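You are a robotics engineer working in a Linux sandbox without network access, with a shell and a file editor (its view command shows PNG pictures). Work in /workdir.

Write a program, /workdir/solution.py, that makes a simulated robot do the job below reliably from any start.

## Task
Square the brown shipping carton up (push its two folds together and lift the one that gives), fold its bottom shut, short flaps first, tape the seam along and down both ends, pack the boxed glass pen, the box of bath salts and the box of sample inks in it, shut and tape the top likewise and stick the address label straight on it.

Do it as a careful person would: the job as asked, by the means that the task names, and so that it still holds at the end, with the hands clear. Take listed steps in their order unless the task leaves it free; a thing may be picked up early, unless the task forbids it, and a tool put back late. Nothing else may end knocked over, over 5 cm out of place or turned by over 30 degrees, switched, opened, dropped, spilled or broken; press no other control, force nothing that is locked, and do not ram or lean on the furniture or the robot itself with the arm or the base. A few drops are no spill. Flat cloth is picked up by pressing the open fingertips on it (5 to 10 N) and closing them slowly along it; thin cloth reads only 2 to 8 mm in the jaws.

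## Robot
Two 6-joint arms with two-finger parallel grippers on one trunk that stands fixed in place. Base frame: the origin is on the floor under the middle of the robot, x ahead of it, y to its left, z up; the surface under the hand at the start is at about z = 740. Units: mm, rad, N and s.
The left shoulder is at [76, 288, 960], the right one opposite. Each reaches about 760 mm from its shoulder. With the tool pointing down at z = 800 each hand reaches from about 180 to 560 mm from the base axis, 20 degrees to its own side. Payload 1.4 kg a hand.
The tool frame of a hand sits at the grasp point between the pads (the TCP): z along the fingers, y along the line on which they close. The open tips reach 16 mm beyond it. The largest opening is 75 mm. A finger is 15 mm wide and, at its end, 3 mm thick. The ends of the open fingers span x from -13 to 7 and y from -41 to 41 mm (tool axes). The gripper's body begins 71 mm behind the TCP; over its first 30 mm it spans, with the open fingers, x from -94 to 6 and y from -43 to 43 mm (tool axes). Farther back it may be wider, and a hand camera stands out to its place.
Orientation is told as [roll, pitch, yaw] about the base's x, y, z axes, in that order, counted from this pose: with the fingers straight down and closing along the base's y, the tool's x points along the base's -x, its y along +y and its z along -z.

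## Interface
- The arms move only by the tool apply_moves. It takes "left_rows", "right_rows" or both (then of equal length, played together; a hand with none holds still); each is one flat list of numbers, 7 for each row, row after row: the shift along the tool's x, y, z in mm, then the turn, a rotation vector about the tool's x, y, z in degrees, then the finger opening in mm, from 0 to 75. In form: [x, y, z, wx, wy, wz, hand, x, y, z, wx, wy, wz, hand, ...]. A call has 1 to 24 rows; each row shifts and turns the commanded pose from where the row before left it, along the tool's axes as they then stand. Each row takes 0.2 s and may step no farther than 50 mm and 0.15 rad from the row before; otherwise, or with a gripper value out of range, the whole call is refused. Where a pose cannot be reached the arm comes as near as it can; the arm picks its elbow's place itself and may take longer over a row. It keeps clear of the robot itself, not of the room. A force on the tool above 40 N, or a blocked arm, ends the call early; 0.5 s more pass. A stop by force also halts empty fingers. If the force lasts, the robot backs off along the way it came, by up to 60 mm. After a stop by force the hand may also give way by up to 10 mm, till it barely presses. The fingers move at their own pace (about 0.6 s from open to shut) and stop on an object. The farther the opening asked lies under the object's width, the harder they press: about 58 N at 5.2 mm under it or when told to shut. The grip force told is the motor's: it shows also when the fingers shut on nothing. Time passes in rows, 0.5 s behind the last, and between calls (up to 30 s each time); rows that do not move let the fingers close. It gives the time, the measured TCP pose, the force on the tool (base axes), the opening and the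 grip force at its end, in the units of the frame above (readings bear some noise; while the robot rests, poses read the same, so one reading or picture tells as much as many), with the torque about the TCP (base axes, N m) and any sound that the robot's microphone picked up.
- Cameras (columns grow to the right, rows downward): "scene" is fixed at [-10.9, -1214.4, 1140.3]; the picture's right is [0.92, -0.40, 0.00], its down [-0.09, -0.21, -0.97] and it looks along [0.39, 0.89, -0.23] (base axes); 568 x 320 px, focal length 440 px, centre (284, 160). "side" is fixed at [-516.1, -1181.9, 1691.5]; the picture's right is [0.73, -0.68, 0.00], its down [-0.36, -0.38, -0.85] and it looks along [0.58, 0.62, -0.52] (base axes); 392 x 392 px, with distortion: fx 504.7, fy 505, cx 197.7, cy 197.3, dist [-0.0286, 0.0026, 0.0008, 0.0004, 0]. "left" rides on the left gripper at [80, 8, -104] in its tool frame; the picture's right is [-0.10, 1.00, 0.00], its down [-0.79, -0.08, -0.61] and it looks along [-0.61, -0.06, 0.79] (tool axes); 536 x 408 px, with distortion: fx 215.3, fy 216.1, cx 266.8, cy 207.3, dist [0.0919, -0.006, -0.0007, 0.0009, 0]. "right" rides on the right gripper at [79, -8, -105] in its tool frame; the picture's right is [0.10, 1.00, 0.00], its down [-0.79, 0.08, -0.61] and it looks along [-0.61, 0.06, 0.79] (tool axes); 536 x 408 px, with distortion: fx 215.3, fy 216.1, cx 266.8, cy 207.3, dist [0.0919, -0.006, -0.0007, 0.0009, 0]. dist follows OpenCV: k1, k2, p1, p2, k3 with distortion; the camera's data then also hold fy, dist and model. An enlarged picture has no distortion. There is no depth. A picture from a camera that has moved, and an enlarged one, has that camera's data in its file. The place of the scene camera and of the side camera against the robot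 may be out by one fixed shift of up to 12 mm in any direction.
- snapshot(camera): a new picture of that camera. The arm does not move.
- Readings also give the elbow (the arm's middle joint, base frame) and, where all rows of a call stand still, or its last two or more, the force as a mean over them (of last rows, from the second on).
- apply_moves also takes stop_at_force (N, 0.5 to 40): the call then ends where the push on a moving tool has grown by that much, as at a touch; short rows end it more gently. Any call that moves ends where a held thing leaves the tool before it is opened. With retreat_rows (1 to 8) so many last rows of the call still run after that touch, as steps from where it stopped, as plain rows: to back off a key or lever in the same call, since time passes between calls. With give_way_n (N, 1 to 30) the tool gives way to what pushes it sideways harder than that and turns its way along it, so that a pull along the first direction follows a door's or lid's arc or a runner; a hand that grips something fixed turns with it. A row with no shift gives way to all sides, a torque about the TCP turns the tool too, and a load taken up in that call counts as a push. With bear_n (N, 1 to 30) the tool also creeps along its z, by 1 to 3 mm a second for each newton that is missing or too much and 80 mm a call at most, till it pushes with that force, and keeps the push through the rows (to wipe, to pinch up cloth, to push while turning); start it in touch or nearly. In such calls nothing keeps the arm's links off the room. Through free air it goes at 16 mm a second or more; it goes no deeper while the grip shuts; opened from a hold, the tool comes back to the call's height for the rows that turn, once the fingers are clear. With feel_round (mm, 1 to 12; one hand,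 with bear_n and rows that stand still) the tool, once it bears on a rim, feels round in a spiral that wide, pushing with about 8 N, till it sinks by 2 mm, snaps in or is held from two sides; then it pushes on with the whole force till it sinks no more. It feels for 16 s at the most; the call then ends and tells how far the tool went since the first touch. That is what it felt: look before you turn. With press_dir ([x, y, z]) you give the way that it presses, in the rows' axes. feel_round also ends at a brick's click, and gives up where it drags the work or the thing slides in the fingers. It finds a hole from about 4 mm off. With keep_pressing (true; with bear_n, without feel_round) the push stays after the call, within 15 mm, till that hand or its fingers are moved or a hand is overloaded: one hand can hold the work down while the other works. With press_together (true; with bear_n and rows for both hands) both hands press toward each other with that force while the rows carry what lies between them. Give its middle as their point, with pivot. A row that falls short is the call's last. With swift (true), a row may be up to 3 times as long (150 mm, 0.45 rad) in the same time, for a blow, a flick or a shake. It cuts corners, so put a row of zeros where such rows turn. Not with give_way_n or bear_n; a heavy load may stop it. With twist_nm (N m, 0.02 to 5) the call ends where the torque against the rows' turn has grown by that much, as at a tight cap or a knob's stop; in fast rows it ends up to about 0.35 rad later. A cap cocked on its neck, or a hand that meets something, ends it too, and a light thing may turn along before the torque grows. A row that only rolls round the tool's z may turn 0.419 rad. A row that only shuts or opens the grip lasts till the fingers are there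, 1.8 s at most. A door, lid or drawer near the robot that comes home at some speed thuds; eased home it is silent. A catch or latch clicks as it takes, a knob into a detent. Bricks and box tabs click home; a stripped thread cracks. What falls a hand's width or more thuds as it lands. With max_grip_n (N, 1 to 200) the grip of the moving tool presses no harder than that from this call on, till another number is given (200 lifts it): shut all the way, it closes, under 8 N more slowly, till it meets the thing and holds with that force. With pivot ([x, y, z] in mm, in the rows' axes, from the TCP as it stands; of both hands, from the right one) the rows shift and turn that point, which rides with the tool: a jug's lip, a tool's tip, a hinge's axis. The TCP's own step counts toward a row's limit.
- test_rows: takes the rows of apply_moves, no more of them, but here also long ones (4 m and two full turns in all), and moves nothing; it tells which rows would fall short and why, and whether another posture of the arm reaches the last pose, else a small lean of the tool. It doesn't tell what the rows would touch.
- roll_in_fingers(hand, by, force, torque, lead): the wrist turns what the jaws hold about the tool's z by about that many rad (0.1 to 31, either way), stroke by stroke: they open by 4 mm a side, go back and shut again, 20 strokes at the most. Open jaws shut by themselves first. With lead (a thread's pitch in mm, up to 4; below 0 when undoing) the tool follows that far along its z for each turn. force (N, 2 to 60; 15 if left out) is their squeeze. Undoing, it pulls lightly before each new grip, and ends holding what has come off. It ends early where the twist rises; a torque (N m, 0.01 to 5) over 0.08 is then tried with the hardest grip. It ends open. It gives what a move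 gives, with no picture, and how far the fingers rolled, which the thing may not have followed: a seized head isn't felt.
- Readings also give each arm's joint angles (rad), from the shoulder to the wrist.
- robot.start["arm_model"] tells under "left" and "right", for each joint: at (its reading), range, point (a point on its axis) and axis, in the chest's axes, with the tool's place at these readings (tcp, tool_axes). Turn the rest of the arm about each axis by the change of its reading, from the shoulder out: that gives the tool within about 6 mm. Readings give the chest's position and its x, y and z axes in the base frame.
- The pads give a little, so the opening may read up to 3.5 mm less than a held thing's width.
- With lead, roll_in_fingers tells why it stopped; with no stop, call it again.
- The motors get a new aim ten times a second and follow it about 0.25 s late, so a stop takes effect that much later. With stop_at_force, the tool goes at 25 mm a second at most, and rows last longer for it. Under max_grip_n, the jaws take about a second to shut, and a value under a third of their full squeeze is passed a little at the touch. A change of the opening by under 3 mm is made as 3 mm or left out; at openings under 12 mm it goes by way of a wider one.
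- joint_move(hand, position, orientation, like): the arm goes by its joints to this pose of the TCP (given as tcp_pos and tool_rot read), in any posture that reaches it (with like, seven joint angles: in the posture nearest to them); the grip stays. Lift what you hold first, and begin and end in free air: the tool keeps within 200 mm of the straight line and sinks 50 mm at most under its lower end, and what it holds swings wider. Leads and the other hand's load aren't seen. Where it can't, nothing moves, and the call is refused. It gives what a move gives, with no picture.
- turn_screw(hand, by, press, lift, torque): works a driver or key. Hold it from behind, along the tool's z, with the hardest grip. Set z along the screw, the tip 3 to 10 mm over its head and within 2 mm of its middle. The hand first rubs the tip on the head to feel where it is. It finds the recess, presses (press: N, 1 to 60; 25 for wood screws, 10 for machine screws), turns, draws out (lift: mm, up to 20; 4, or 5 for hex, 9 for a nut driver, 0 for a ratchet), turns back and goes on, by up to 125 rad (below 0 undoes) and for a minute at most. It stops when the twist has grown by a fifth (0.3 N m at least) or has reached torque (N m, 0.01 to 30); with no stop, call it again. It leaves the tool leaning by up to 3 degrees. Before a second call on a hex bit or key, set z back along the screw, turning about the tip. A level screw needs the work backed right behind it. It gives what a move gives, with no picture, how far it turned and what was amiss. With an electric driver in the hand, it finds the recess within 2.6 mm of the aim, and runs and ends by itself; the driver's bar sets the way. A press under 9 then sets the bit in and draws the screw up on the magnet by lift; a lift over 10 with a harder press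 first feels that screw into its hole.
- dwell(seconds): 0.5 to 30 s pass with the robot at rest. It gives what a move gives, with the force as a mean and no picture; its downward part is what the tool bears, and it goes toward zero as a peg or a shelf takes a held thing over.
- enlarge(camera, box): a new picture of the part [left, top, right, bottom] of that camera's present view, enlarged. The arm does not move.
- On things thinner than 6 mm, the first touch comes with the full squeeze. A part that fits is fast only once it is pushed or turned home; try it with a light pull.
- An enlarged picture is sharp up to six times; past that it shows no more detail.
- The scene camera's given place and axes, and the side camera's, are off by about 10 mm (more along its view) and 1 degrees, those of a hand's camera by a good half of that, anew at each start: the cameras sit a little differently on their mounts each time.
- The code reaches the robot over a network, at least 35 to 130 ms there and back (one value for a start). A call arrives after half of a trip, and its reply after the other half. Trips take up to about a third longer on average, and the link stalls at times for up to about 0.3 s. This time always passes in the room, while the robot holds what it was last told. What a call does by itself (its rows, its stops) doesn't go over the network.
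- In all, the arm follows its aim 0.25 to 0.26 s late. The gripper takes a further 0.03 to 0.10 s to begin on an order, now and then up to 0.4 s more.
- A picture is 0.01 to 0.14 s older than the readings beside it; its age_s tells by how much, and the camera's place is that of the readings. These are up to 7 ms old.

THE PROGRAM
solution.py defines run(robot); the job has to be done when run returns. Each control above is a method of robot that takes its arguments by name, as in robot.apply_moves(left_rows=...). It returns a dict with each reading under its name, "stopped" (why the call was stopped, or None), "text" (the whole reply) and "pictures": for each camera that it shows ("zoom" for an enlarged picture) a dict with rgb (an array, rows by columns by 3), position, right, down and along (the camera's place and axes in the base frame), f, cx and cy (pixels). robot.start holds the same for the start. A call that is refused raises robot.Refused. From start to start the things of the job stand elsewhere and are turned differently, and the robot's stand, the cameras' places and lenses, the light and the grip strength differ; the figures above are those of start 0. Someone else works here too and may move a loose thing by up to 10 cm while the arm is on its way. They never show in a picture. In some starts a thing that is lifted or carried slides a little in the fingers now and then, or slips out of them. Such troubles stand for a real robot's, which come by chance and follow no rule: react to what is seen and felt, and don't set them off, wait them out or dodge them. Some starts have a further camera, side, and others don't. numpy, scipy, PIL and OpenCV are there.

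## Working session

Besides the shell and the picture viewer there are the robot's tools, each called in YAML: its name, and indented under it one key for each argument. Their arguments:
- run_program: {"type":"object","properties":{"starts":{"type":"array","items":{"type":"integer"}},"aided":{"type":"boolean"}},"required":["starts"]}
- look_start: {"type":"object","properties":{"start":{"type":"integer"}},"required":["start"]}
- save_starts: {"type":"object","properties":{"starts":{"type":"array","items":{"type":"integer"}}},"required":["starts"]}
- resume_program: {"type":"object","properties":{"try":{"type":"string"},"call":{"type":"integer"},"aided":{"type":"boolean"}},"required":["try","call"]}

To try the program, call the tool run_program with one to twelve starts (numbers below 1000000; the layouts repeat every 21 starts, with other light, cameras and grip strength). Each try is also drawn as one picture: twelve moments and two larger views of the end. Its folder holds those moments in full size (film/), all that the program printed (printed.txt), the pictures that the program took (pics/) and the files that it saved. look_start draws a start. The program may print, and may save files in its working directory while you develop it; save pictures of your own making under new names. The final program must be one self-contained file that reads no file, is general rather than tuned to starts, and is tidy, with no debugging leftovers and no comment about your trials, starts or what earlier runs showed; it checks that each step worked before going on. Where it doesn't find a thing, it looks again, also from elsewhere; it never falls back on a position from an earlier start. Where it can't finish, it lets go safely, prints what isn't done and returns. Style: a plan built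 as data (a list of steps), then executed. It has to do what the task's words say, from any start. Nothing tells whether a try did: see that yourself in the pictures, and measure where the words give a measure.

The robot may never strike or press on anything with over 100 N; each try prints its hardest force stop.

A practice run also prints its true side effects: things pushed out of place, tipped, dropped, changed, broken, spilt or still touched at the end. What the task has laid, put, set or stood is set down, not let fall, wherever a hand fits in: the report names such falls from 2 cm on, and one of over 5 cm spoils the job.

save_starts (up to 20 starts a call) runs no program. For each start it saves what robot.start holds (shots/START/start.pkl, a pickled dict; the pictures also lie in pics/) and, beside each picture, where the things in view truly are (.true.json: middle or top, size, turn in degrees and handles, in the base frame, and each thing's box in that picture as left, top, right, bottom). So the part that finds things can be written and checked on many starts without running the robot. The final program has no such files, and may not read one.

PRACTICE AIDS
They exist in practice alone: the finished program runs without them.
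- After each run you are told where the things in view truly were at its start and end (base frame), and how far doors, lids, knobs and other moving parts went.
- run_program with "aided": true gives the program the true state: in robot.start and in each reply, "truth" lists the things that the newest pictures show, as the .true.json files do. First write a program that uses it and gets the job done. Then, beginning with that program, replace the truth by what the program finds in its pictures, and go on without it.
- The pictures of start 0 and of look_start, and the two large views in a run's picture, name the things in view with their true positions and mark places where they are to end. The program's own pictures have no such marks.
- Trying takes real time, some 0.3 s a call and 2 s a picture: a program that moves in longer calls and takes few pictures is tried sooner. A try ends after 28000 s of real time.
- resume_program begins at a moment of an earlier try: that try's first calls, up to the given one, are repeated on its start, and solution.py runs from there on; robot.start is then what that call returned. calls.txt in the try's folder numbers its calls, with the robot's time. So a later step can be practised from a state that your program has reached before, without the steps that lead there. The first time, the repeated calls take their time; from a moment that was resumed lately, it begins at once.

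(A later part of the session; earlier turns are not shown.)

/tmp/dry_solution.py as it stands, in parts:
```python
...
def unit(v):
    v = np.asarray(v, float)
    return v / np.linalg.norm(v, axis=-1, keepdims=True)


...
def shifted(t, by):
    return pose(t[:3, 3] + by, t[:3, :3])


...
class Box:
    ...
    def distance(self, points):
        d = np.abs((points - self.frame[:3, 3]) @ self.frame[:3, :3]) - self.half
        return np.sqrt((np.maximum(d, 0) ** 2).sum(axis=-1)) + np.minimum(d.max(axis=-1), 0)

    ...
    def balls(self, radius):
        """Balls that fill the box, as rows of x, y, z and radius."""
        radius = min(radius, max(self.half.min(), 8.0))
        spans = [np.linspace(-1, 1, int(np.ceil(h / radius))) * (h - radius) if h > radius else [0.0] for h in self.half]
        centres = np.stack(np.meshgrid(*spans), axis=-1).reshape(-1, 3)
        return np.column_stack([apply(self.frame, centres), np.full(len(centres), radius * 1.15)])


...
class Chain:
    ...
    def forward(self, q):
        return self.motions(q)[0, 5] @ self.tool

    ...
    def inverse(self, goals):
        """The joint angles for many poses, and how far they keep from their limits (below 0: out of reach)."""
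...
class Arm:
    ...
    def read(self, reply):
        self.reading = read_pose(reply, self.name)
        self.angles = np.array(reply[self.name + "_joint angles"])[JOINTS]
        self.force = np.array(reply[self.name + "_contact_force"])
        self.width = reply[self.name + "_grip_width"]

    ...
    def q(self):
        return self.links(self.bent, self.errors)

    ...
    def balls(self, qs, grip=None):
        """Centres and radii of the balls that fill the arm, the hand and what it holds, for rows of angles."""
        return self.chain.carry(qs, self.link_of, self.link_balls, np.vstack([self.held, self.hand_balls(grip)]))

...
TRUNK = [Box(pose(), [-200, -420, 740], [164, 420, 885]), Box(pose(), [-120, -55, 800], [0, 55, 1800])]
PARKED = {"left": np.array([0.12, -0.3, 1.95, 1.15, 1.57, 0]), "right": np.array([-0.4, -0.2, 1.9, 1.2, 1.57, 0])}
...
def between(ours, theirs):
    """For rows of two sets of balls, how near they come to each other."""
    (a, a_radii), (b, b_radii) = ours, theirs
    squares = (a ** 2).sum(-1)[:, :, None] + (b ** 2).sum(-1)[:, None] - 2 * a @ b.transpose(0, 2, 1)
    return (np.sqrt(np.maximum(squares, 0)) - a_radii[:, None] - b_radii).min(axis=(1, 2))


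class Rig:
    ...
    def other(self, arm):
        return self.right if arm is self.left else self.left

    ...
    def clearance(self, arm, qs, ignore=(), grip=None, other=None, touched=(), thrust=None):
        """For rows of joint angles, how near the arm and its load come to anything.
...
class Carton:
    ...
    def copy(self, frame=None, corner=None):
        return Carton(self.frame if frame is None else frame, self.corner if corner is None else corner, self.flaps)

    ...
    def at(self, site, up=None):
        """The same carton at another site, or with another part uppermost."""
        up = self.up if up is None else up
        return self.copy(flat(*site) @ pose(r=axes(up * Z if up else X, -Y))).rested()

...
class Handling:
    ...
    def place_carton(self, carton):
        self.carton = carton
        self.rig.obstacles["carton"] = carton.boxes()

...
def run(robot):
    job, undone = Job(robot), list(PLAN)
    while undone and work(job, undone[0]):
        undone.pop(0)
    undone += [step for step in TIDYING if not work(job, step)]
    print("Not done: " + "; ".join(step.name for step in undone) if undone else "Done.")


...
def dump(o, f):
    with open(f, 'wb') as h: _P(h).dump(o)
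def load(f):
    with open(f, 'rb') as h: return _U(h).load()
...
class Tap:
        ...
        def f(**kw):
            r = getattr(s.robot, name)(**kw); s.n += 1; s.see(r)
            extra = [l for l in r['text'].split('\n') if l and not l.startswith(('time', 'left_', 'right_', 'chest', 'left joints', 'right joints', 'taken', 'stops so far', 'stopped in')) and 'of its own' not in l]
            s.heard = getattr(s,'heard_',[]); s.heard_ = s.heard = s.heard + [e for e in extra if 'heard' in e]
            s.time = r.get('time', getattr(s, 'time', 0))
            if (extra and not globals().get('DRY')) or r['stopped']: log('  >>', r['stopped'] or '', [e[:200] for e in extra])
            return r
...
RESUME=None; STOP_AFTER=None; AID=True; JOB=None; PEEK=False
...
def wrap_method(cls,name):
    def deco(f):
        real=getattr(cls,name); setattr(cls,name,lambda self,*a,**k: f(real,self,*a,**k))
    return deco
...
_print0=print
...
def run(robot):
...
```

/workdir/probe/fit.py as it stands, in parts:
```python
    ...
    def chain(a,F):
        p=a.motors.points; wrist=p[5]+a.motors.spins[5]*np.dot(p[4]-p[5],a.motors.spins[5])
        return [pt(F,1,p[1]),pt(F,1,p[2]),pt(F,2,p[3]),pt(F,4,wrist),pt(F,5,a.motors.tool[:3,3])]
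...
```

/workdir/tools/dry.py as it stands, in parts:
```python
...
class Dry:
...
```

```bash
cd /workdir && grep -c "self.note" solution.py; cat build.sh; cat src/handling.py
```

```text
0
#!/bin/bash
# build.sh [extra files...]: sources + harness + extras -> solution.py ; no extras = final program
cd /workdir
python3 - "$@" <<'P'
import sys,re
parts=[open('src/'+f).read().strip('\n') for f in open('src/ORDER').read().split()]
if len(sys.argv)>1: parts+=[open(f).read().strip('\n') for f in ['dev/harness.py']+sys.argv[1:]]
s='\n\n\n'.join(parts)+'\n'
if len(sys.argv)==1: s=re.sub(r'\n *self\.note\(.*','',s)
compile(s,'solution.py','exec'); open(__import__('os').environ.get('OUT','solution.py'),'w').write(s)
P
# ----------------------------------------------------------------------------------------------------------------------
# Handling the carton with the fingertips
# ----------------------------------------------------------------------------------------------------------------------


def downward_turns(count, rolls):
    """Orientations of a tool, spread evenly from straight down to a little above level."""
    k = np.arange(count) + 0.5
    heights, bearings = -1 + 1.15 * k / count, k * np.pi * (3 - np.sqrt(5))
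    ways = np.column_stack([np.sqrt(1 - heights ** 2) * np.cos(bearings), np.sqrt(1 - heights ** 2) * np.sin(bearings), heights])
    return np.array([axes(way, Z) @ rot(Z, roll) for way in ways for roll in np.arange(rolls) * 360 / rolls])


COARSE_TURNS, FINE_TURNS = downward_turns(90, 16), downward_turns(220, 16)
RISE = 20                                                         # how far over their middles the upright carton's walls are clamped
STEEPEST = 13                                                     # fingertips that point down farther slide on an upright wall
LEVEL_TURNS = np.array([axes(rot(Z, swing) @ rot(X, -pitch) @ Y, Z) @ rot(Z, roll)
                        for pitch in (8, STEEPEST) for swing in range(-44, 17, 4) for roll in range(0, 360, 20)])
TABLE_TOP = Box(pose(), [0, -2000, 0], [2000, 2000, TABLE])


def touching(point, normal, turns):
    """For each orientation, the tool's pose with which the fingertips touch a surface at this point."""
    depth = (-(normal @ turns) @ TIP_CORNERS.T).max(axis=-1)
    return poses_of(point + depth[..., None] * normal - turns @ TIP, turns)


def fingertip_layers(points, normals, lean, weight=1.0, turns=FINE_TURNS, steady=True, sliding=0.0):
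    """The poses with which closed fingertips may touch each of these points, leaning by so much at most, and their costs.

    A steady hand keeps its orientation. Sliding is the cost of a pose in which the fingertips slide on upright card."""
    leans = np.degrees(np.arccos(-normals @ turns[:, :, 2].T))
    allowed = leans < lean
    useful = allowed.all(axis=0) if steady else allowed.any(axis=0)
    slides = (normals[:, 2:] < 0.65) & (-turns[:, 2, 2] > np.sin(np.radians(STEEPEST)))
    return dict(layers=[touching(point, normal, turns[useful]) for point, normal in zip(points, normals)],
                costs=np.where(allowed, weight * (leans / 60) ** 2 + sliding * slides, np.inf)[:, useful], links=steady or None)


def paired_turns(rolls, leans):
    """Orientations with which both open fingertips touch a face that looks along y, and which may follow which."""
    turns = np.array([rot(Y, roll) @ axes(-Y, X) @ rot(Y, lean) for roll in rolls for lean in leans])
    roll, lean = np.divmod(np.arange(len(turns)), len(leans))
    return turns, (roll[:, None] == roll) & (np.abs(lean[:, None] - lean) <= 2), np.tile(leans, len(rolls))


Carry = namedtuple("Carry", "ways grips pushes end")
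Bend = namedtuple("Bend", "ways bed phases")
Press = namedtuple("Press", "ways stages tracks pushes braces", defaults=[{}])
Fold = namedtuple("Fold", "press wall_of sense angles")
Creasing = namedtuple("Creasing", "walls sense lean last place radii moments")
Touch = namedtuple("Touch", "tip tilt force opening", defaults=[0 * Z, 0])
Hold = namedtuple("Hold", "corner left right")
Phase = namedtuple("Phase", "holds settle wait", defaults=[False, 0])

DRAGS = [(lean, [x, y, 9], [190, -y, 12.5]) for lean in (30, 40) for x, y in ((-40, 0), (-80, 0), (-80, -40), (-80, 40))]
SET = 0.6                                                         # the share of a bend that a crease keeps
SHORT_FOLD = Creasing(SHORT_WALLS, 1, 80, 148, 0, ([0, 90, 148], [62, 56, 38]), ([17, 60, 90, 150], [350, 370, 260, 170]))
LONG_FOLD = Creasing(LONG_WALLS, 1, 80, 90, -20, ([0, 90], [60, 54]), ([14, 25, 55, 70, 90], [350, 430, 430, 340, 260]))
SPREADING = Creasing(LONG_WALLS, -1, 95, 20, -30, ([0, 20], [62, 62]), ([14, 25], [350, 430]))


def row_at(rows, place):
    """What lies at a place between rows."""
    k = min(int(place), len(rows) - 2)
    return (k + 1 - place) * np.array(rows[k]) + (place - k) * np.array(rows[k + 1])


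def inward_and_up(normal):
    """The direction into a surface, and the one up its slope, which fades as the surface comes level."""
    normal = unit(normal)
    slope = Z - normal[2] * normal
    return np.array([-normal, slope / max(np.linalg.norm(slope), 0.5)])


def stroke(creasing, start):
    """Rows of a flap's angle, the fingertips' distance from its crease and their force, for folding it on from an angle."""
    angles = np.linspace(start, creasing.last, 2 + int((creasing.last - start) / 18))
    radii, moments = np.interp(angles, *creasing.radii), np.interp(angles, *creasing.moments)
    return np.column_stack([angles, radii, moments * np.minimum((angles - start) / (15 + 0.4 * start), 1) / radii])


def at_folds(corner, share=1.0, left_off=(0, 0, 0), right_off=(0, 0, 0)):
    """The left fingertips on the table at the left fold, and the right ones pushing the right fold toward them."""
    sine, cosine, beyond = np.sin(np.radians(corner)), np.cos(np.radians(corner)), max(corner - 90, 0)
    fold = np.array([LENGTH / 2 + WIDTH * cosine + BOARD * sine + 5 - beyond / 15, 0, WIDTH * sine - 3.2 + beyond / 10])
    force = share * np.interp(corner, [5, 8, 12, 20, 30, 45, 60, 90], [24, 22, 19, 14, 10, 7, 5, 4])
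    push, down = force * unit(fold + LENGTH / 2 * X), (2 + 0.15 * force) * (not np.any(left_off))
    return Hold(corner, Touch(np.add([-117, 0, 1], left_off), np.interp(corner, [60, 100], [45, 57]), push * [1, 1, 0] - down * Z),
                Touch(fold + right_off, np.interp(corner, [0, 30, 80, 110], [0, -10, -10, 8]), -push))


def astride(corner, along=0.0, down=0.0, right_off=(0, 0, 0), left_off=(0, 0, 0), opening=32):
    """The right fingers astride the raised fold, one on the upper wall and one on the right wall; the left ones at the left fold."""
    tilt, slope = np.interp(corner, [104, 136], [-30, -10]), np.radians(max(corner, 60))
    half = rot(Y, -tilt) @ X * opening / 2
    fold = LENGTH / 2 * X + rot(Y, -corner) @ X * WIDTH + BOARD * np.array([1 / np.tan(slope / 2), 0, 2])
    on_wall = fold + 2 * half[2] * np.array([1 / np.tan(slope), 0, 1])
    return Hold(corner, at_folds(max(corner, 100), 0.7, left_off).left,
                Touch(on_wall - half + right_off, tilt, np.array([-along, 0, -down]), opening))


ASIDE = (-115, 0, 170)


def raising(corner):
    """The phases that push the two folds together until the walls lean past upright, and let them spring back."""
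    def beyond(*angles):
        return [at_folds(max(angle, corner)) for angle in angles]
    return [Phase([at_folds(corner, 0, (-18, 0, 40), (15, 0, 48)), at_folds(corner, 0, (-7, 0, 0.5), (10, 0, 0))], settle=True),
            Phase([at_folds(corner, 0)] + beyond(2, 5, 8, 13)),
            Phase(beyond(19, 24, 30, 42, 54)),
            Phase(beyond(66, 78, 90, 100, 108, 116), wait=12),
            Phase([at_folds(104, 0), at_folds(90, 0), at_folds(76, 0), at_folds(62, 0, (-12, 0, 3), (12, 0, 0)),
                   at_folds(62, 0, (-24, 0, 45), (17, 0, 50))])]


def overbending(corner, wait=15):
    """The phases that take the walls from their resting angle to their stop, from where they spring back square."""
    return [Phase([astride(corner, right_off=(12, 0, 34)), astride(corner, right_off=(11, 0, 6))], settle=True),
            Phase([astride(corner, 0, 1, (9, 0, 0)), astride(corner, 1, 1.5), astride((corner + 90) / 2, 3, 2.5), astride(90, 3.5, 3),
                   astride(102, 3.5, 4), astride(114, 1, 7.5)]),
            Phase([astride(114, 0.5, 7.5, left_off=off) for off in ((-26, 0, 10), (-62, 0, 60), ASIDE)]),
            Phase([astride(angle, 0, 7, left_off=ASIDE) for angle in (121, 128, 136)], wait=wait),
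            Phase([astride(angle, 0, down, (4, 0, 0), ASIDE) for angle, down in ((125, 4), (114, 3), (102, 2), (90, 1))]
                  + [astride(90, 0, 0, off, ASIDE) for off in ((10, 0, 6), (14, 0, 36))])]


class Handling:
    """What the two hands do with the carton."""

    def __init__(self, rig):
        self.rig, self.carton, self.guesses, self.bent = rig, None, [], []

    def place_carton(self, carton):
        self.carton = carton
        self.rig.obstacles["carton"] = carton.boxes()

    def expect(self, carton, *alternatives, bent=()):
        """Notes what the carton should be like after the next action, what else it may be like, and which flaps are bent."""
        self.guesses, self.bent = [carton, self.carton, *alternatives], bent

    def has_room(self, stages, margin=3.0):
        """Whether the carton keeps clear of all other things in these stages."""
        def apart(boxes, others):
            points = np.vstack([other.skeleton() for other in others])
            return all(box.distance(points).min() > max(margin - self.rig.squeeze, 1) for box in boxes)

        ours = [box for stage in stages for box in ([stage.hull()] if stage.corner < 100 else stage.boxes())]
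        return apart(ours, self.rig.besides("carton")) and apart(self.rig.besides("carton"), ours)

    def go_to(self, ways, grips=None):
        """Takes the hands through free air to where their ways begin."""
        self.rig.fingers(grips or dict.fromkeys(ways, 0))
        self.rig.gather({arm: way.qs[0] for arm, way in ways.items()})
        self.rig.settle(*ways, within=1.2)
        self.note("arrived")

    def plan_touches(self, tracks, stages, leans, away=((20, 0), (20, 0)), **limits):
        """Ways for the closed fingertips along rows of points and normals, leaning by so much at most.

        They begin and end away from the surface: off it and above it by the first of these pairs, and by the others in turn."""
        rows = [0, *range(len(stages)), *[-1] * (len(away) - 1)]
        offs, heights = np.array([away[0], *[(0, 0)] * len(stages), *away[1:]]).T
        wishes, touched = {}, [[TABLE_TOP, *stages[row].boxes()] for row in rows]
        for arm, track in tracks.items():
            points, normals = np.array(track)[rows].swapaxes(0, 1)
            points = points + offs[:, None] * normals + np.outer(heights, Z)
            lean = np.broadcast_to(leans[arm], len(stages))[rows, None]
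            wishes[arm] = dict(**fingertip_layers(points, normals, lean, **limits), grip=0, ignore=("carton", "table"), room=4, touched=touched)
        return self.rig.plan_both(wishes)

    def plan_slide(self, carton, goal):
        """How two fingertips drag the flat carton to another site, or None."""
        stages = [carton] + [carton.copy(frame) for frame in line([carton.frame, goal.frame], 40, 8)]
        for lean, *spots in DRAGS if self.has_room(stages[2:] + stages[-1:]) else ():
            tracks = {arm: np.array([apply(bed_of(stage), spot) for stage in stages]) for arm, spot in zip(self.rig.arms, spots)}
            ways = self.plan_touches({arm: [(point, Z) for point in track] for arm, track in tracks.items()}, stages, dict.fromkeys(tracks, lean))
            if ways:
                return Carry(ways, None, {arm: unit(track[-1] - track[0] + 1e-6) for arm, track in tracks.items()}, stages[-1])
        return None

    def slide(self, plan):
        rig, ways = self.rig, plan.ways
        self.expect(plan.end)
        self.go_to(ways)
        rig.straight({arm: way.poses[[1, 1]] for arm, way in ways.items()}, {arm: [0 * Z, -5 * Z] for arm in ways}, rows=3)
        rig.straight({arm: way.poses[2:-1] for arm, way in ways.items()}, {arm: 1.7 * plan.pushes[arm] - 5 * Z for arm in ways}, step=10)
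        self.place_carton(plan.end)
        rig.straight({arm: way.poses[-2:] for arm, way in ways.items()}, rows=3)

    def plan_bending(self, carton, phases):
        """How both hands' closed fingertips go through the holds of these phases on the lying carton, or None."""
        def hand(touch, pitch):
            turned = bed[:3, :3] @ rot(X, pitch) @ axes(rot(Y, -touch.tilt) @ -Z, -Y)
            return pose(apply(bed, touch.tip) - turned @ TIP, turned)
        bed, holds, pitches = bed_of(carton), [hold for phase in phases for hold in phase.holds], np.arange(-24, 49, 12)
        stages = [lying_carton(bed, hold.corner) for hold in holds]
        ways = self.has_room(stages[::2]) and self.rig.plan_both({
            arm: dict(layers=[[hand(getattr(hold, arm.name), pitch) for pitch in pitches] for hold in holds], costs=(pitches / 40) ** 2,
                      links=np.abs(pitches[:, None] - pitches) <= 12, grip=getattr(holds[0], arm.name).opening, ignore=("carton", "table"), room=2,
                      touched=[[TABLE_TOP, *stage.boxes()] for stage in stages])
            for arm in self.rig.arms})
        return Bend(ways, bed, phases) if ways else None

    def bend(self, plan):
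        """Takes the fingertips through the phases, and checks that the carton keeps up with them."""
        rig, (ways, bed, phases), done = self.rig, plan, 0
        self.expect(*(lying_carton(bed, corner) for corner in (phases[-1].holds[-1].corner + 3, 78, 48, 32, 16)))
        self.go_to(ways, {arm: getattr(phases[0].holds[0], arm.name).opening for arm in ways})
        for phase in phases:
            part, done = slice(done, done + len(phase.holds)), done + len(phase.holds)
            thrusts = {arm: [bed[:3, :3] @ getattr(hold, arm.name).force for hold in phase.holds] for arm in ways}
            rig.straight({arm: way.poses[part] for arm, way in ways.items()}, thrusts, rows=4)
            self.place_carton(lying_carton(bed, phase.holds[-1].corner))
            self.note("bent", phase.holds[-1].corner)
            if phase.settle:
                rig.settle(rig.right, within=0.6)
            if max(gap(arm.tool, arm.target)[0] for arm in ways) > 28:
                raise Trouble("the fingertips have slipped off the carton")
            if phase.wait:
                rig.call("dwell", seconds=phase.wait)

    def plan_tumble(self, carton, goal):
        """How the hands lift the carton between its short walls, turn it about its long axis and set it down, or None.

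        The left hand's open fingertips turn it; it pivots on the closed fingertips of the right."""
        rig = self.rig
        frames = [carton.copy(frame).rested().frame for frame in line([carton.frame, goal.frame], 70, 15)]
        frames = [carton.frame] * 2 + [shifted(frame, 20 * Z) for frame in [carton.frame] + frames] + frames[-1:] * 2
        stages = [carton.copy(frame) for frame in frames]
        if not self.has_room([carton.copy(frame) for frame in line(frames[3:], 25, 7.6)], 12):
            return None
        spot = np.array([0, BOARD / 2, RISE * (TOP in (carton.up, goal.up))])
        faces = {arm: np.array([stage.wall(carton.short_wall(arm.side)) for stage in stages]) @ pose(spot) for arm in rig.arms}
        for face in faces.values():
            face[[0, -1]] = face[[0, -1]] @ pose(22 * Y)
        turns, links, leans = paired_turns(np.arange(0, 360, 15), np.arange(-21, 29, 7))
        drives = faces[rig.left][:, None] @ touching(0 * Y, Y, turns)
        on_wall = spot[2] + 41 * np.abs(turns[:, 2, 1]) < HEIGHT / 2 - 10
        costs = np.where(on_wall & (-drives[..., 2, 2] <= np.sin(np.radians(STEEPEST))), (leans / 25) ** 2, np.inf)
        pivots = fingertip_layers(faces[rig.right][:, :3, 3], faces[rig.right][:, :3, 1], 36, 3, LEVEL_TURNS)
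        scene = dict(ignore=("carton",), touched=[stage.boxes() for stage in stages])
        ways = rig.plan_both({rig.left: dict(layers=drives, costs=costs, links=links, grip=75, **scene), rig.right: dict(**pivots, grip=0, **scene)})
        pushes = {arm: -face[:, :3, 1] for arm, face in faces.items()}
        return Carry(ways, {rig.left: 75, rig.right: 0}, pushes, stages[-1]) if ways else None

    def tumble(self, plan, force=9.0):
        rig, (ways, grips, pushes, end) = self.rig, plan
        self.expect(end, self.carton.at(end.site))
        self.go_to(ways, grips)
        rig.straight({arm: shifted(way.poses[1], 2 * pushes[arm][1]) for arm, way in ways.items()}, rows=5)
        rig.straight({arm: way.poses[1] for arm, way in ways.items()}, {arm: force * pushes[arm][1] for arm in ways}, rows=4)
        self.note("clamped")
        rig.straight({arm: way.poses[2:-1] for arm, way in ways.items()}, {arm: force * pushes[arm][2:-1] for arm in ways}, step=12, degrees=3)
        self.note("carried")
        self.place_carton(end)
        rig.straight({arm: way.poses[-2:] for arm, way in ways.items()}, rows=4)

    def bear(self, plan, places, extras, share=1.0):
        """Takes the fingertips to places on their ways, counted in stages, with a share of their pushes and of some extra ones."""
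        goals, forces = {}, {}
        for arm, place in places.items():
            k, poses = min(int(place), len(plan.stages) - 2), plan.ways[arm].poses
            goals[arm] = blend(poses[k + 1], poses[k + 2], place - k)
            forces[arm] = share * (row_at(plan.pushes[arm], place) + extras[arm] @ inward_and_up(row_at(plan.tracks[arm], place)[1]))
        self.rig.straight(goals, forces, rows=2)

    def work_along(self, plan, parts, within, hold=0):
        """Takes the fingertips through the stages in so many steps each, pushing into the card and up along it as hard as it takes to
        keep within so many mm of their ways. Gives the place that they have got to and their extra pushes."""
        self.go_to(plan.ways)
        extras, last = dict.fromkeys(plan.ways, np.zeros(2)), len(plan.stages) - 1
        for place in [*np.linspace(0, last, int(last * parts) + 1), *[last] * hold]:
            bracing = [arm for arm, since in plan.braces.items() if place > since]
            extras.update(dict.fromkeys(bracing, np.zeros(2)))
            ways = {arm: inward_and_up(row_at(plan.tracks[arm], place)[1]) for arm in extras if arm not in bracing}
            for _ in range(4 if place == last else 6):
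                self.bear(plan, dict.fromkeys(extras, place), extras)
                lags = np.array([ways[arm] @ arm.lag() for arm in ways])
                lags[:, 1] -= np.clip(lags[:, 1], -3, 3)
                for arm, lag in zip(ways, lags):
                    extras[arm] = np.clip(extras[arm] + 0.6 * lag * [arm.stiffness(ways[arm][0]), arm.stiffness(Z)], [-5, -3], [9, 5])
                self.note("borne", place, *(arm.thrust for arm in self.rig.arms))
                if np.abs(lags).max() < within / 2 if place == last else max(lags.max(), -lags[:, 1].min()) < within:
                    break
            if lags[:, 0].max() > 12 or max(np.linalg.norm(arm.lag()) for arm in ways) > 22:
                return place - 0.01, extras
            if place == last and hold:
                self.rig.call("dwell", seconds=2)
        return last, extras

    def pull_up(self, arms):
        """Takes hands that have lost their way on the carton straight up from where they are."""
        self.rig.straight({arm: arm.tool for arm in arms}, rows=2)
        for arm, _ in product(arms, range(3)):
            with suppress(Trouble):
                self.rig.straight({arm: shifted(arm.target, 25 * Z - 6 * unit((arm.target[:3, 3] - arm.chain.points[0]) * [1, 1, 0]))})

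    def plan_push(self, carton, goal):
        """How two fingertips push the squared carton toward another site, or None.

        They slide on its walls. So they move it lengthwise and turn it by its short walls or, if it stands, shove it crosswise by a long
        wall; where these are out of reach, they guide or turn it between its long walls."""
        def between_long_walls(lever):
            leftward = np.sign(seam_of(carton)[1, 1]) * Y
            return {arm: (arm.side * ((WIDTH / 2 + BOARD) * leftward + lever * np.cross(Z, leftward)), arm.side * leftward) for arm in arms}

        turning, arms = goal.site[2] - carton.site[2], self.rig.arms
        midway = seam_of(carton.at((carton.site + goal.site) / 2))
        lengthwise, crosswise, _ = (goal.site - carton.site) * [1, 1, 0] @ midway[:3, :3]
        normal, lever = -np.sign(crosswise) * Y, np.clip(140 * turning / (abs(lengthwise) + 1), -45, 45)
        shove = (abs(crosswise) / 6, crosswise * midway[:3, 1] + np.clip(turning, -abs(crosswise) / 2, abs(crosswise) / 2) * Z,
                 {arm: ((WIDTH / 2 + BOARD) * normal - 70 * arm.side * X, normal) for arm in arms})
        twirl = (max(abs(lengthwise) / 6, abs(turning) / 3), lengthwise * midway[:3, 0] + turning * Z,
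                 {arm: (-arm.side * ((LENGTH / 2 + BOARD) * X + lever * Y), -arm.side * X) for arm in arms})
        guide = (abs(crosswise) / 7, crosswise * midway[:3, 1], between_long_walls(0))
        swing = (min(abs(turning) / 15, 1), np.clip(turning, -30, 30) * Z, between_long_walls(60 * np.sign(turning)))
        for need, move, touches in sorted([twirl] if carton.up == SIDE else [shove, twirl, guide, swing], key=lambda choice: -choice[0]):
            stages = [carton] + [carton.copy(frame) for frame in line([carton.frame, carton.at(carton.site + move).frame], 30, 12)]
            tracks = {arm: [(apply(seam, point - 42 * Z), seam[:3, :3] @ normal) for seam in map(seam_of, stages)] for arm, (point, normal) in touches.items()}
            ways = need >= 1 and self.has_room(stages[1:]) and self.plan_touches(
                tracks, stages, dict.fromkeys(arms, 70), [(20, 0), (16, 0), (30, 130)], weight=2, turns=COARSE_TURNS, steady=False)
            if ways:
                return Press(ways, stages, tracks, dict.fromkeys(arms, np.zeros((len(stages), 3))))
        return None

    def push(self, plan):
        self.expect(plan.stages[-1])
        place, _ = self.work_along(plan, 2, 4)
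        self.note("pushed")
        self.rig.obstacles["carton"] = self.carton.boxes() + plan.stages[-1].boxes()
        if place < len(plan.stages) - 1:
            self.pull_up(plan.ways)
        else:
            self.rig.straight({arm: way.poses[-2:] for arm, way in plan.ways.items()})

    def plan_folding(self, carton, creasing):
        """How the closed fingertips fold two upper flaps, inward or outward by the sense of the creasing; or None.

        The short flaps are folded together; a tube that stands askew would collapse between sliding fingertips. Of the long ones, the
        first is folded while the other hand holds the carton low on the second flap, and the second while the first is held down."""
        askew = carton.up == BOTTOM and creasing is SHORT_FOLD and abs(carton.corner - 90) > 3
        carton, end, arms, sense = carton.copy(corner=90), carton.up, self.rig.arms, creasing.sense
        wall_of = {arm: carton.short_wall(arm.side) if creasing.walls == SHORT_WALLS else carton.long_wall(arm.side) for arm in arms}
        starts = {arm: np.clip(sense * carton.flaps[wall, end], -20, 80) for arm, wall in wall_of.items()}
        strokes = {arm: stroke(creasing, starts[arm] if creasing is LONG_FOLD else min(starts.values())) for arm in arms}
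        angles, tracks, pushes, braces, leans = {}, {}, {}, {}, dict.fromkeys(arms, creasing.lean)
        if creasing is LONG_FOLD:
            second, leader = sorted(arms, key=lambda arm: starts[arm] - 8 * arm.side)
            holding = [[starts[second] + 1.4 * push, 34, push] for push in strokes[leader][:, 2] * np.cos(np.radians(strokes[leader][:, 0]))]
            holding[-1], count = [starts[second] - 12, 40, 0], len(strokes[second]) + 1
            braces[leader], leans[leader] = len(holding) - 1, [creasing.lean] * len(holding) + [36] * count
            strokes = {leader: np.vstack([strokes[leader], [[90, 54, 14]] * count]),
                       second: np.vstack([holding, [starts[second] - 8, 60, 0], strokes[second]])}
        for arm in arms:
            angles[arm], radii, forces = strokes[arm].T
            faces = np.array([carton.flap(wall_of[arm], end, sense * angle) for angle in angles[arm]]) @ np.diag([1, sense, 1, 1])
            tracks[arm] = [(apply(face, [creasing.place * arm.side, BOARD / 2, radius]), face[:3, 1]) for face, radius in zip(faces, radii)]
            pushes[arm] = -faces[:, :3, 1] * forces[:, None]
        for arm, since in braces.items():
            pushes[arm][since:] -= pushes[self.rig.other(arm)][since:] * [1, 1, 0]
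        stages = [carton.folded([wall_of[arms[0]]], end, sense * ours).folded([wall_of[arms[1]]], end, sense * theirs)
                  for ours, theirs in zip(*angles.values())]
        ways = self.plan_touches(tracks, stages, leans, [(14, 0), (0, 0)], weight=4, turns=COARSE_TURNS, steady=False, sliding=15 * askew)
        return ways and Fold(Press(ways, stages, tracks, pushes, braces), wall_of, sense, angles)

    def fold(self, plan, hold=3):
        """Folds flaps step by step, holds them for their creases to set, and lets them spring back. Tells whether they went all the way."""
        (press, wall_of, sense, angles), carton = plan, self.carton
        flaps = [(wall, carton.up) for wall in wall_of.values()]
        self.expect(carton, bent=flaps)
        place, extras = self.work_along(press, 2.3, 6, hold)
        self.note("folded", place)
        places, backs = np.linspace(0, place, 200), {}
        for arm, wall in wall_of.items():
            passed = np.interp(places, range(len(press.stages)), angles[arm])
            resting = max(SET * passed[-1], sense * carton.flaps[wall, carton.up])
            backs[arm] = [max(places[passed <= angle], default=0) for angle in np.linspace(passed[-1], resting - 6, 5)[1:]]
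            carton = carton.folded([wall], carton.up, sense * resting)
        self.expect(carton, bent=flaps)
        if place < len(press.stages) - 1:
            self.pull_up(press.ways)
            return False
        for k, share in enumerate((0.6, 0.3, 0.1, 0)):
            self.bear(press, {arm: back[k] for arm, back in backs.items()}, extras, share)
        self.place_carton(carton)
        self.rig.straight({arm: shifted(arm.target, 22 * unit(0.7 * Z + row_at(press.tracks[arm], back[-1])[1])) for arm, back in backs.items()})
        with suppress(Trouble):
            self.rig.straight({arm: shifted(arm.target, 20 * Z) for arm in backs})
        return True
```

```bash
cd /workdir && cat tools/dr.sh; cat tools/dry.py | head -120; ls runs/*_start{19,40,61,82,103,124,145,208}/ck_*s10* 2>/dev/null; cat src/carton.py
```

```text
#!/bin/bash
# dr.sh N... : dry runs of the current sources, P at a time, short report
cd /workdir
OUT=/tmp/dry_solution.py ./build.sh dev/aid.py
printf "%s\n" "$@" | xargs -P ${P:-2} -I{} sh -c 'timeout 900 python3 tools/dry.py {} why > /tmp/dry_{}.txt 2>&1'
for n in "$@"; do echo "[$n] $(grep -o "sites .*" /tmp/dry/$n/log.txt | tr -d ' ')"; uniq /tmp/dry_$n.txt | tail -${T:-5} | cut -c1-170; done
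"""dry run of solution.py (dev build) on an ideal robot with stubbed sight: python3 tools/dry.py START [why]"""
import sys,pickle,os,glob,time,json
os.environ['OMP_NUM_THREADS']=os.environ['OPENBLAS_NUM_THREADS']='1'
import numpy as np
N=int(sys.argv[1]); os.makedirs(f'/tmp/dry/{N}',exist_ok=True); os.chdir(f'/tmp/dry/{N}'); open('log.txt','w')
exec(compile(open('/tmp/dry_solution.py').read(),'solution.py','exec'))
RESUME=max(f for f in glob.glob('/workdir/runs/*/ck_*_s3.pkl') if int(f.split('_start')[1].split('/')[0])%21==N)[14:]; STOP_AFTER=int(os.environ.get('STOP',99))
SWEPT=[]
class Dry:
    class Refused(Exception): pass
    def __init__(s,n): s.start=pickle.load(open(f'/workdir/shots/0/start.pkl','rb')); s.start.pop('truth',None); s.t=0
    def reply(s):
        r=dict(stopped=None,text='heard: rip, snap',time=s.t)
        for a in JOB.rig.arms:
            m=a.goal-a.offset(a.goal,a.errors); m=m-SAG*a.torques(m); T=a.motors.forward(m); j=np.zeros(7); j[JOINTS]=m
            r.update({a.name+'_tcp_pos':T[:3,3],a.name+'_tool_rot':Rotation.from_matrix(T[:3,:3]@DOWN.T).as_euler('xyz'),a.name+'_joint angles':j,a.name+'_contact_force':np.zeros(3),a.name+'_torque':np.zeros(3),a.name+'_grip_width':a.grip or (TAKING[0].width if TAKING else JOB.carrying.loads[a].width if a in JOB.carrying.loads else 0)})
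            c,rad=a.balls(a.goal); low=c[0,:,2]-rad<TABLE+70; SWEPT.append((getattr(JOB,'next',0),a.name,c[0][low],rad[low]))
        return r
    def apply_moves(s,**k): s.t+=.5+.2*len(k.get('left_rows') or k.get('right_rows'))/7; return s.reply()
    def joint_move(s,**k): return s.reply()
    def dwell(s,seconds): s.t+=seconds; return s.reply()
    def snapshot(s,camera): return dict(stopped=None,text='',pictures={camera:s.start['pictures'][camera]})
TAKING=[]
@wrap_method(Carrying,'take')
def _(real,self,arm,thing,grasp):
    TAKING[:]=[thing]; log('  take',arm.name,thing.name,thing.frame[:2,3],round(heading(thing.frame[:,0])),'tool z',(thing.frame@grasp)[:3,2].round(2).tolist())
    try: real(self,arm,thing,grasp)
    finally: TAKING.clear()
@wrap_method(Carrying,'drag')
def _(real,self,arm,thing,*a): p=thing.frame[:2,3]; real(self,arm,thing,*a); log('  drag',thing.name,p,thing.frame[:2,3])
@wrap_method(Carrying,'set_down')
def _(real,self,arm,frame): log('  put',frame[:2,3],round(heading(frame[:,0]))); real(self,arm,frame)
@wrap_method(Rig,'watch')
def _(real,self,arm,points,*a):
    p=real(self,arm,points,*a); s=p.shows(points).mean()
    if s<.95: log('  poor view',arm.name,round(s,2),a)
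    return p
_rig_of=begin
def begin(robot,name):
    job=_rig_of(robot,name)
    for a in job.rig.arms: a.calibrate(a.errors)
    return job
@wrap_method(Taping,'roll')
def _(real,self,*a,**k): r=real(self,*a,**k); return r-[12*(r[2]>2 and r[0]>125),0,15*(r[0]<-125)]
RNG=np.random.default_rng(N)
def _measure(self,guesses,flaps=()):
    for arm in self.rig.arms: self.rig.watch(arm,guesses[0].corners(),(290,400),(40,75))
    c=guesses[0]; c=c.copy(corner=90) if c.flaps['front',BOTTOM]>80 else c; c=c.at(c.site+RNG.normal(0,[4,4,1.5])); log('  seen',brief(c)); return c
Sight.measure=_measure; Sight.relook=lambda s,a,t:True; Sight.grasp_of=lambda s,a,t:None; Sight.inside=lambda *a:True
_taped=Sight.taped; Sight.taped=lambda s,c,lenient:(_taped(s,c,lenient),True)[1]
found_near=lambda th,ps,f,r:f
record=lambda *a,**k:None
if len(sys.argv)>2: WHY[0]=True
DRY=True; t0=time.time(); d=Dry(N); run(d); print(N,'dry: robot s',round(d.t),'cpu s',round(time.time()-t0)); pickle.dump((SWEPT,JOB.sites),open('swept.pkl','wb'))
runs/085_start19/ck_0204_s10.pkl
runs/086_start40/ck_0216_s10.pkl
runs/089_start61/ck_0195_s10.pkl
runs/097_start103/ck_0192_s10.pkl
runs/097_start82/ck_0195_s10.pkl
runs/101_start124/ck_0188_s10.pkl
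runs/103_start145/ck_0193_s10.pkl
# ----------------------------------------------------------------------------------------------------------------------
# The carton
# ----------------------------------------------------------------------------------------------------------------------

LENGTH, WIDTH, HEIGHT, FLAP, BOARD = 230.0, 150.0, 111.0, 76.0, 3.5
WALLS = ("front", "right", "back", "left")
SHORT_WALLS, LONG_WALLS = ("left", "right"), ("front", "back")
TOP, SIDE, BOTTOM = 1, 0, -1


class Carton:
    """The carton's frame lies in its middle, x toward its right wall and z toward its top.

    The corner angle is 0 when it is flat and 90 when it is square; a flap's angle is 0 in line with its wall
    and 90 when it is shut."""

    def __init__(self, frame, corner=90.0, flaps=None):
        self.frame, self.corner = frame, corner
        self.flaps = dict(flaps or {(wall, end): 0.0 for wall in WALLS for end in (TOP, BOTTOM)})

    def copy(self, frame=None, corner=None):
        return Carton(self.frame if frame is None else frame, self.corner if corner is None else corner, self.flaps)

    @property
    def up(self):
        """What is uppermost: its top, a side or its bottom."""
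        return int(round(self.frame[2, 2]))

    @property
    def site(self):
        """Where its middle is, and how far its length is turned from the robot's right."""
        return np.array([*self.frame[:2, 3], wrap(heading(self.frame[:, 0]) + 90)])

    def at(self, site, up=None):
        """The same carton at another site, or with another part uppermost."""
        up = self.up if up is None else up
        return self.copy(flat(*site) @ pose(r=axes(up * Z if up else X, -Y))).rested()

    def folded(self, walls, end, angle):
        """The same carton with the flaps of these walls at an angle."""
        return Carton(self.frame, self.corner, {**self.flaps, **{(wall, end): angle for wall in walls}})

    def wall(self, name):
        """The frame in the middle of a wall's board, with y pointing out of the carton and z toward its top."""
        across = rot(Z, -self.corner)[:, 0]
        middle, turned = {"front": (-across * WIDTH / 2, 0), "right": (X * LENGTH / 2, -self.corner),
                          "back": (across * WIDTH / 2, 180), "left": (-X * LENGTH / 2, 180 - self.corner)}[name]
        return self.frame @ pose(middle, rot(Z, turned)) @ pose(Y * BOARD / 2)

    def flap(self, name, end, angle=None):
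        """The frame in the middle of a flap's crease, with y on its outer side and z toward its free edge."""
        angle = self.flaps[name, end] if angle is None else angle
        height = HEIGHT / 2 - (BOARD if name in SHORT_WALLS else 0)
        return self.wall(name) @ pose(Z * end * height, np.diag([end, 1.0, end]) @ rot(X, angle))

    def short_wall(self, side):
        """The short wall on the robot's left (1) or right (-1)."""
        return max(SHORT_WALLS, key=lambda name: side * self.wall(name)[1, 3])

    def long_wall(self, side):
        """The long wall that is farther from the robot (1) or nearer (-1)."""
        return max(LONG_WALLS, key=lambda name: side * self.wall(name)[0, 3])

    def panels(self):
        """A box for each wall and flap."""
        boxes = {}
        for name in WALLS:
            half = np.array([WIDTH, BOARD, HEIGHT - 2 * BOARD] if name in SHORT_WALLS else [LENGTH, BOARD, HEIGHT]) / 2
            boxes[name] = Box(self.wall(name), -half, half)
            for end in (TOP, BOTTOM):
                boxes[name, end] = Box(self.flap(name, end), [3 - half[0], -BOARD / 2, 0], [half[0] - 3, BOARD / 2, FLAP])
        return boxes

    def boxes(self):
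        return list(self.panels().values())

    def corners(self):
        return np.vstack([box.corners() for box in self.boxes()])

    def hull(self):
        """The smallest box around it."""
        corners = apply(inv(self.frame), self.corners())
        return Box(self.frame, corners.min(axis=0), corners.max(axis=0))

    def rested(self):
        """The same carton, lowered or raised on to the table."""
        return self.copy(shifted(self.frame, Z * (TABLE - self.corners()[:, 2].min())))


def lying_carton(bed, corner):
    """The carton on its front wall, whose middle is at a frame on the table, with its x along the frame's."""
    across = WIDTH / 2 * rot(Y, -corner)[:, 0]
    return Carton(bed @ pose(across + BOARD * Z, axes(Y, X)), corner)


def bed_of(carton):
    """The frame on the table under the middle of the lying carton's front wall."""
    return flat(*apply(carton.frame, rot(Z, -carton.corner)[:, 0] * -WIDTH / 2)[:2], carton.site[2] - 90)


def seam_of(carton):
    """The frame in the middle of the standing carton's upper face, with x along the seam to the robot's right."""
    return flat(*carton.site[:2], carton.site[2] - 90, carton.frame[2, 3] + (HEIGHT + BOARD) / 2)
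```

```bash
cd /workdir && OUT=/tmp/dry_solution.py ./build.sh dev/aid.py && cmp solution.py runs/final_110.py; grep -h "sites" runs/103_start145/log.txt runs/101_start124/log.txt runs/097_start82/log.txt | cut -c1-250; sed -n '/^def begin/,/^def [a-z]/p' dev/harness.py | head -40
cat > tools/stuck.py <<'E'
"""dry: one step from a checkpoint with the carton at a given site: stuck.py CK STEP x y yaw [corner]"""
import sys
args=sys.argv[1:]; sys.argv=['dry','19']
src=open('/workdir/tools/dry.py').read().rsplit('\nDRY=True',1)[0]; exec(src)
DRY=True; RESUME=args[0]; STOP_AFTER=int(args[1]); SITE=np.array(args[2:5],float)
_b=begin
def begin(robot,name):
    job=_b(robot,name); c=job.hands.carton; job.hands.guesses=[]
    job.hands.place_carton(c.copy(corner=float(args[5]) if len(args)>5 else c.corner).at(SITE))
    for a in job.rig.arms: a.goal=PARKED[a.name].copy()
    return job
@wrap_method(Rig,'route')
def _(real,self,arm,goal,*a,**k):
    t0=time.process_time(); w=real(self,arm,goal,*a,**k); dt=time.process_time()-t0
    if w is None or dt>1:
        _print0('route',arm.name,w is not None,round(dt,1),'from',arm.goal.round(2),'to',goal.round(2),'clear',self.clearance(arm,np.array([arm.goal,goal]),*a).round(1),arm.chain.forward(goal)[:3,2:].T.round(2).tolist(),[f.name for f in traceback.extract_stack()][-9:-2])
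        if w is None: dump((JOB,arm.name,goal),'/tmp/stuck.pkl')
    return w
run(Dry(N)); _print0(open('log.txt').read()[-1500:])
E
python3 tools/stuck.py '103_start145/ck_*_s10*' 10 338 -211 -7.5 88.3
```

```text
49 111s   sites {1: [420, -180, 3], -1: [430, -185, 3], 0: [335.0, -230.0, 3.0]} {1: 40, -1: 40} {1: [330.0, -285.0, -5.0], -1: [340.0, -215.0, -5.0]} [ 420 -180    3]
47 96s   sites {1: [420, -180, 3], -1: [430, -185, 3], 0: [320.0, -230.0, 3.0]} {1: 40, -1: 40} {1: [330.0, -285.0, -5.0], -1: [325.0, -215.0, -5.0]} [ 420 -180    3]
51 107s   sites {1: [420, -180, 3], -1: [430, -185, 3], 0: [320.0, -215.0, 3.0]} {1: 40, -1: 40} {1: [330.0, -285.0, -5.0], -1: [325.0, -215.0, -5.0]} [ 420 -180    3]
def begin(robot, resume=None):
    global TAP
    TAP = Tap(robot)
    if resume:
        import glob
        d = load(sorted(glob.glob('/workdir/runs/' + resume))[-1]); TAP.n = d['n']; TAP.truth = d['truth']; TAP.cams = d['cams']; TAP.see(robot.start)
        d['job'].rig.heard=''; d['job'].rig.squeeze=d['job'].rig.wariness=0.0; [vars(a).setdefault('adrift',False) for a in d['job'].rig.arms]
        return d['job']
    TAP.cams = {c: Picture(p) for c, p in robot.start['pictures'].items()}
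def draw(im, pic, segs, col, scale=1):
route right False 4.9 from [-0.4 -0.2  1.9  1.2  1.6  0. ] to [-0.4 -1.   2.8  0.9  0.8 -1.4] clear [57.3  5.6] [[0.54, 0.52, -0.66], [222.35, -275.1, 898.04]] ['arrange', 'bring_nearer', 'push', 'work_along', 'go_to', 'gather', 'travel']
stopped after step 10
193 0s STEP 10 fold the short flaps of the bottom
210 28s   seen [427.4, -210.6, 3.6] up-1.00 c88.3 [0,1,2,1] [1,0,0,0]
210 28s   seen [427.4, -210.6, 3.6] up-1.00 c88.3 [0,1,2,1] [1,0,0,0] cpu0
254 84s   seen [424.9, -207.9, 1.4] up-1.00 c88.3 [0,89,2,89] [1,0,0,0]
254 84s   seen [424.9, -207.9, 1.4] up-1.00 c88.3 [0,89,2,89] [1,0,0,0] cpu0
254 84s   end True cpu10
254 84s PRINT stopped after step 10 @ run><lambda>>work
```

```bash
cd /workdir && cat > /tmp/why.py <<'E'
import sys,os
os.environ['OMP_NUM_THREADS']=os.environ['OPENBLAS_NUM_THREADS']='1'
os.chdir('/tmp')
exec(compile(open('/tmp/dry_solution.py').read(),'solution.py','exec'))
print=_print0
class T0: robot=None
TAP=T0()
job,name,goal=load('/tmp/stuck.pkl'); rig=job.rig; arm=getattr(rig,name)
np.set_printoptions(precision=2,suppress=True)
print(goal,arm.chain.low,arm.chain.high,rig.other(arm).goal,arm.grip)
def parts(q):
    qs=q[None]; c,r=arm.balls(qs)
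    out={'trunk':min((b.distance(c[:,4:])-r[4:]).min() for b in TRUNK)}
    out['shoulder']=(np.linalg.norm(c[:,15:,None]-c[:,None,:4],axis=-1)-r[15:,None]-r[:4]).min()-10
    for k,bs in rig.obstacles.items(): out[k]=min((b.distance(c)-r).min() for b in bs)
    p=rig.other(arm); out['arm']=between((c,r),p.balls(p.goal))[0]-8
    return {k:round(float(v),1) for k,v in out.items() if v<40}
print(parts(goal))
T=arm.chain.forward(goal)
for nm,d in dict(up=Z,back=-T[:3,2],right=-Y,left=Y,upright=unit(Z-Y),near=-X).items():
    for s in (15,30,60,100,140):
        (q,),(sl,)=arm.chain.inverse(shifted(T,s*d)); print(nm,s,round(sl,2),parts(q))
E
python3 /tmp/why.py
```

```text
[-0.39 -0.96  2.79  0.89  0.81 -1.37] [-2.48 -1.44  0.5  -1.49  0.08 -2.  ] [2.91 1.96 2.97 1.45 2.99 1.99] [ 0.12 -0.3   1.95  1.15  1.57  0.  ] 0.0
{'trunk': 5.6, 'shoulder': 7.1, 'carton': 16.7}
up 15 0.24 {'trunk': 20.6, 'shoulder': 7.6, 'carton': 16.6}
up 30 0.3 {'trunk': 35.6, 'shoulder': 11.0, 'carton': 16.6}
up 60 0.35 {'shoulder': 24.8, 'carton': 16.8}
up 100 0.23 {'carton': 17.1}
up 140 0.11 {'carton': 29.4}
back 15 0.24 {'trunk': 15.5, 'shoulder': -0.2, 'carton': 23.7}
back 30 0.27 {'trunk': 25.4, 'shoulder': -5.0, 'carton': 30.7}
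back 60 -0.15 {'shoulder': -6.2}
back 100 -0.61 {'shoulder': 6.3}
back 140 -0.89 {'shoulder': 7.8}
right 15 0.21 {'trunk': 5.6, 'shoulder': 8.3, 'carton': 14.7}
right 30 0.25 {'trunk': 5.6, 'shoulder': 11.7, 'carton': 12.7}
right 60 -0.05 {'trunk': 19.6, 'shoulder': 22.7, 'carton': 16.9}
right 100 -0.3 {'trunk': 38.1}
right 140 -0.45 {'trunk': 38.7}
left 15 0.15 {'trunk': 5.6, 'shoulder': 8.0, 'carton': 18.6}
left 30 0.13 {'trunk': 5.6, 'shoulder': 10.9, 'carton': 20.6}
left 60 0.1 {'trunk': 5.6, 'shoulder': 13.1, 'carton': 24.5}
left 100 0.11 {'trunk': 5.6, 'shoulder': 12.2, 'carton': 29.7}
left 140 0.15 {'trunk': 5.6, 'shoulder': 20.3, 'carton': 34.9}
upright 15 0.25 {'trunk': 16.2, 'shoulder': 7.8, 'carton': 15.3}
upright 30 0.31 {'trunk': 26.8, 'shoulder': 11.1, 'carton': 13.9}
upright 60 0.11 {'shoulder': 23.8, 'carton': 11.3}
upright 100 -0.13 {'carton': 26.0}
upright 140 -0.29 {}
near 15 0.18 {'trunk': 5.6, 'shoulder': -7.0, 'carton': 31.5}
near 30 0.19 {'trunk': 5.6, 'shoulder': -20.3}
near 60 -0.28 {'trunk': 0.0, 'shoulder': -40.2}
near 100 -0.93 {'trunk': -1.4, 'shoulder': -59.9}
near 140 -0.58 {'trunk': -1.4, 'shoulder': -62.4}
```

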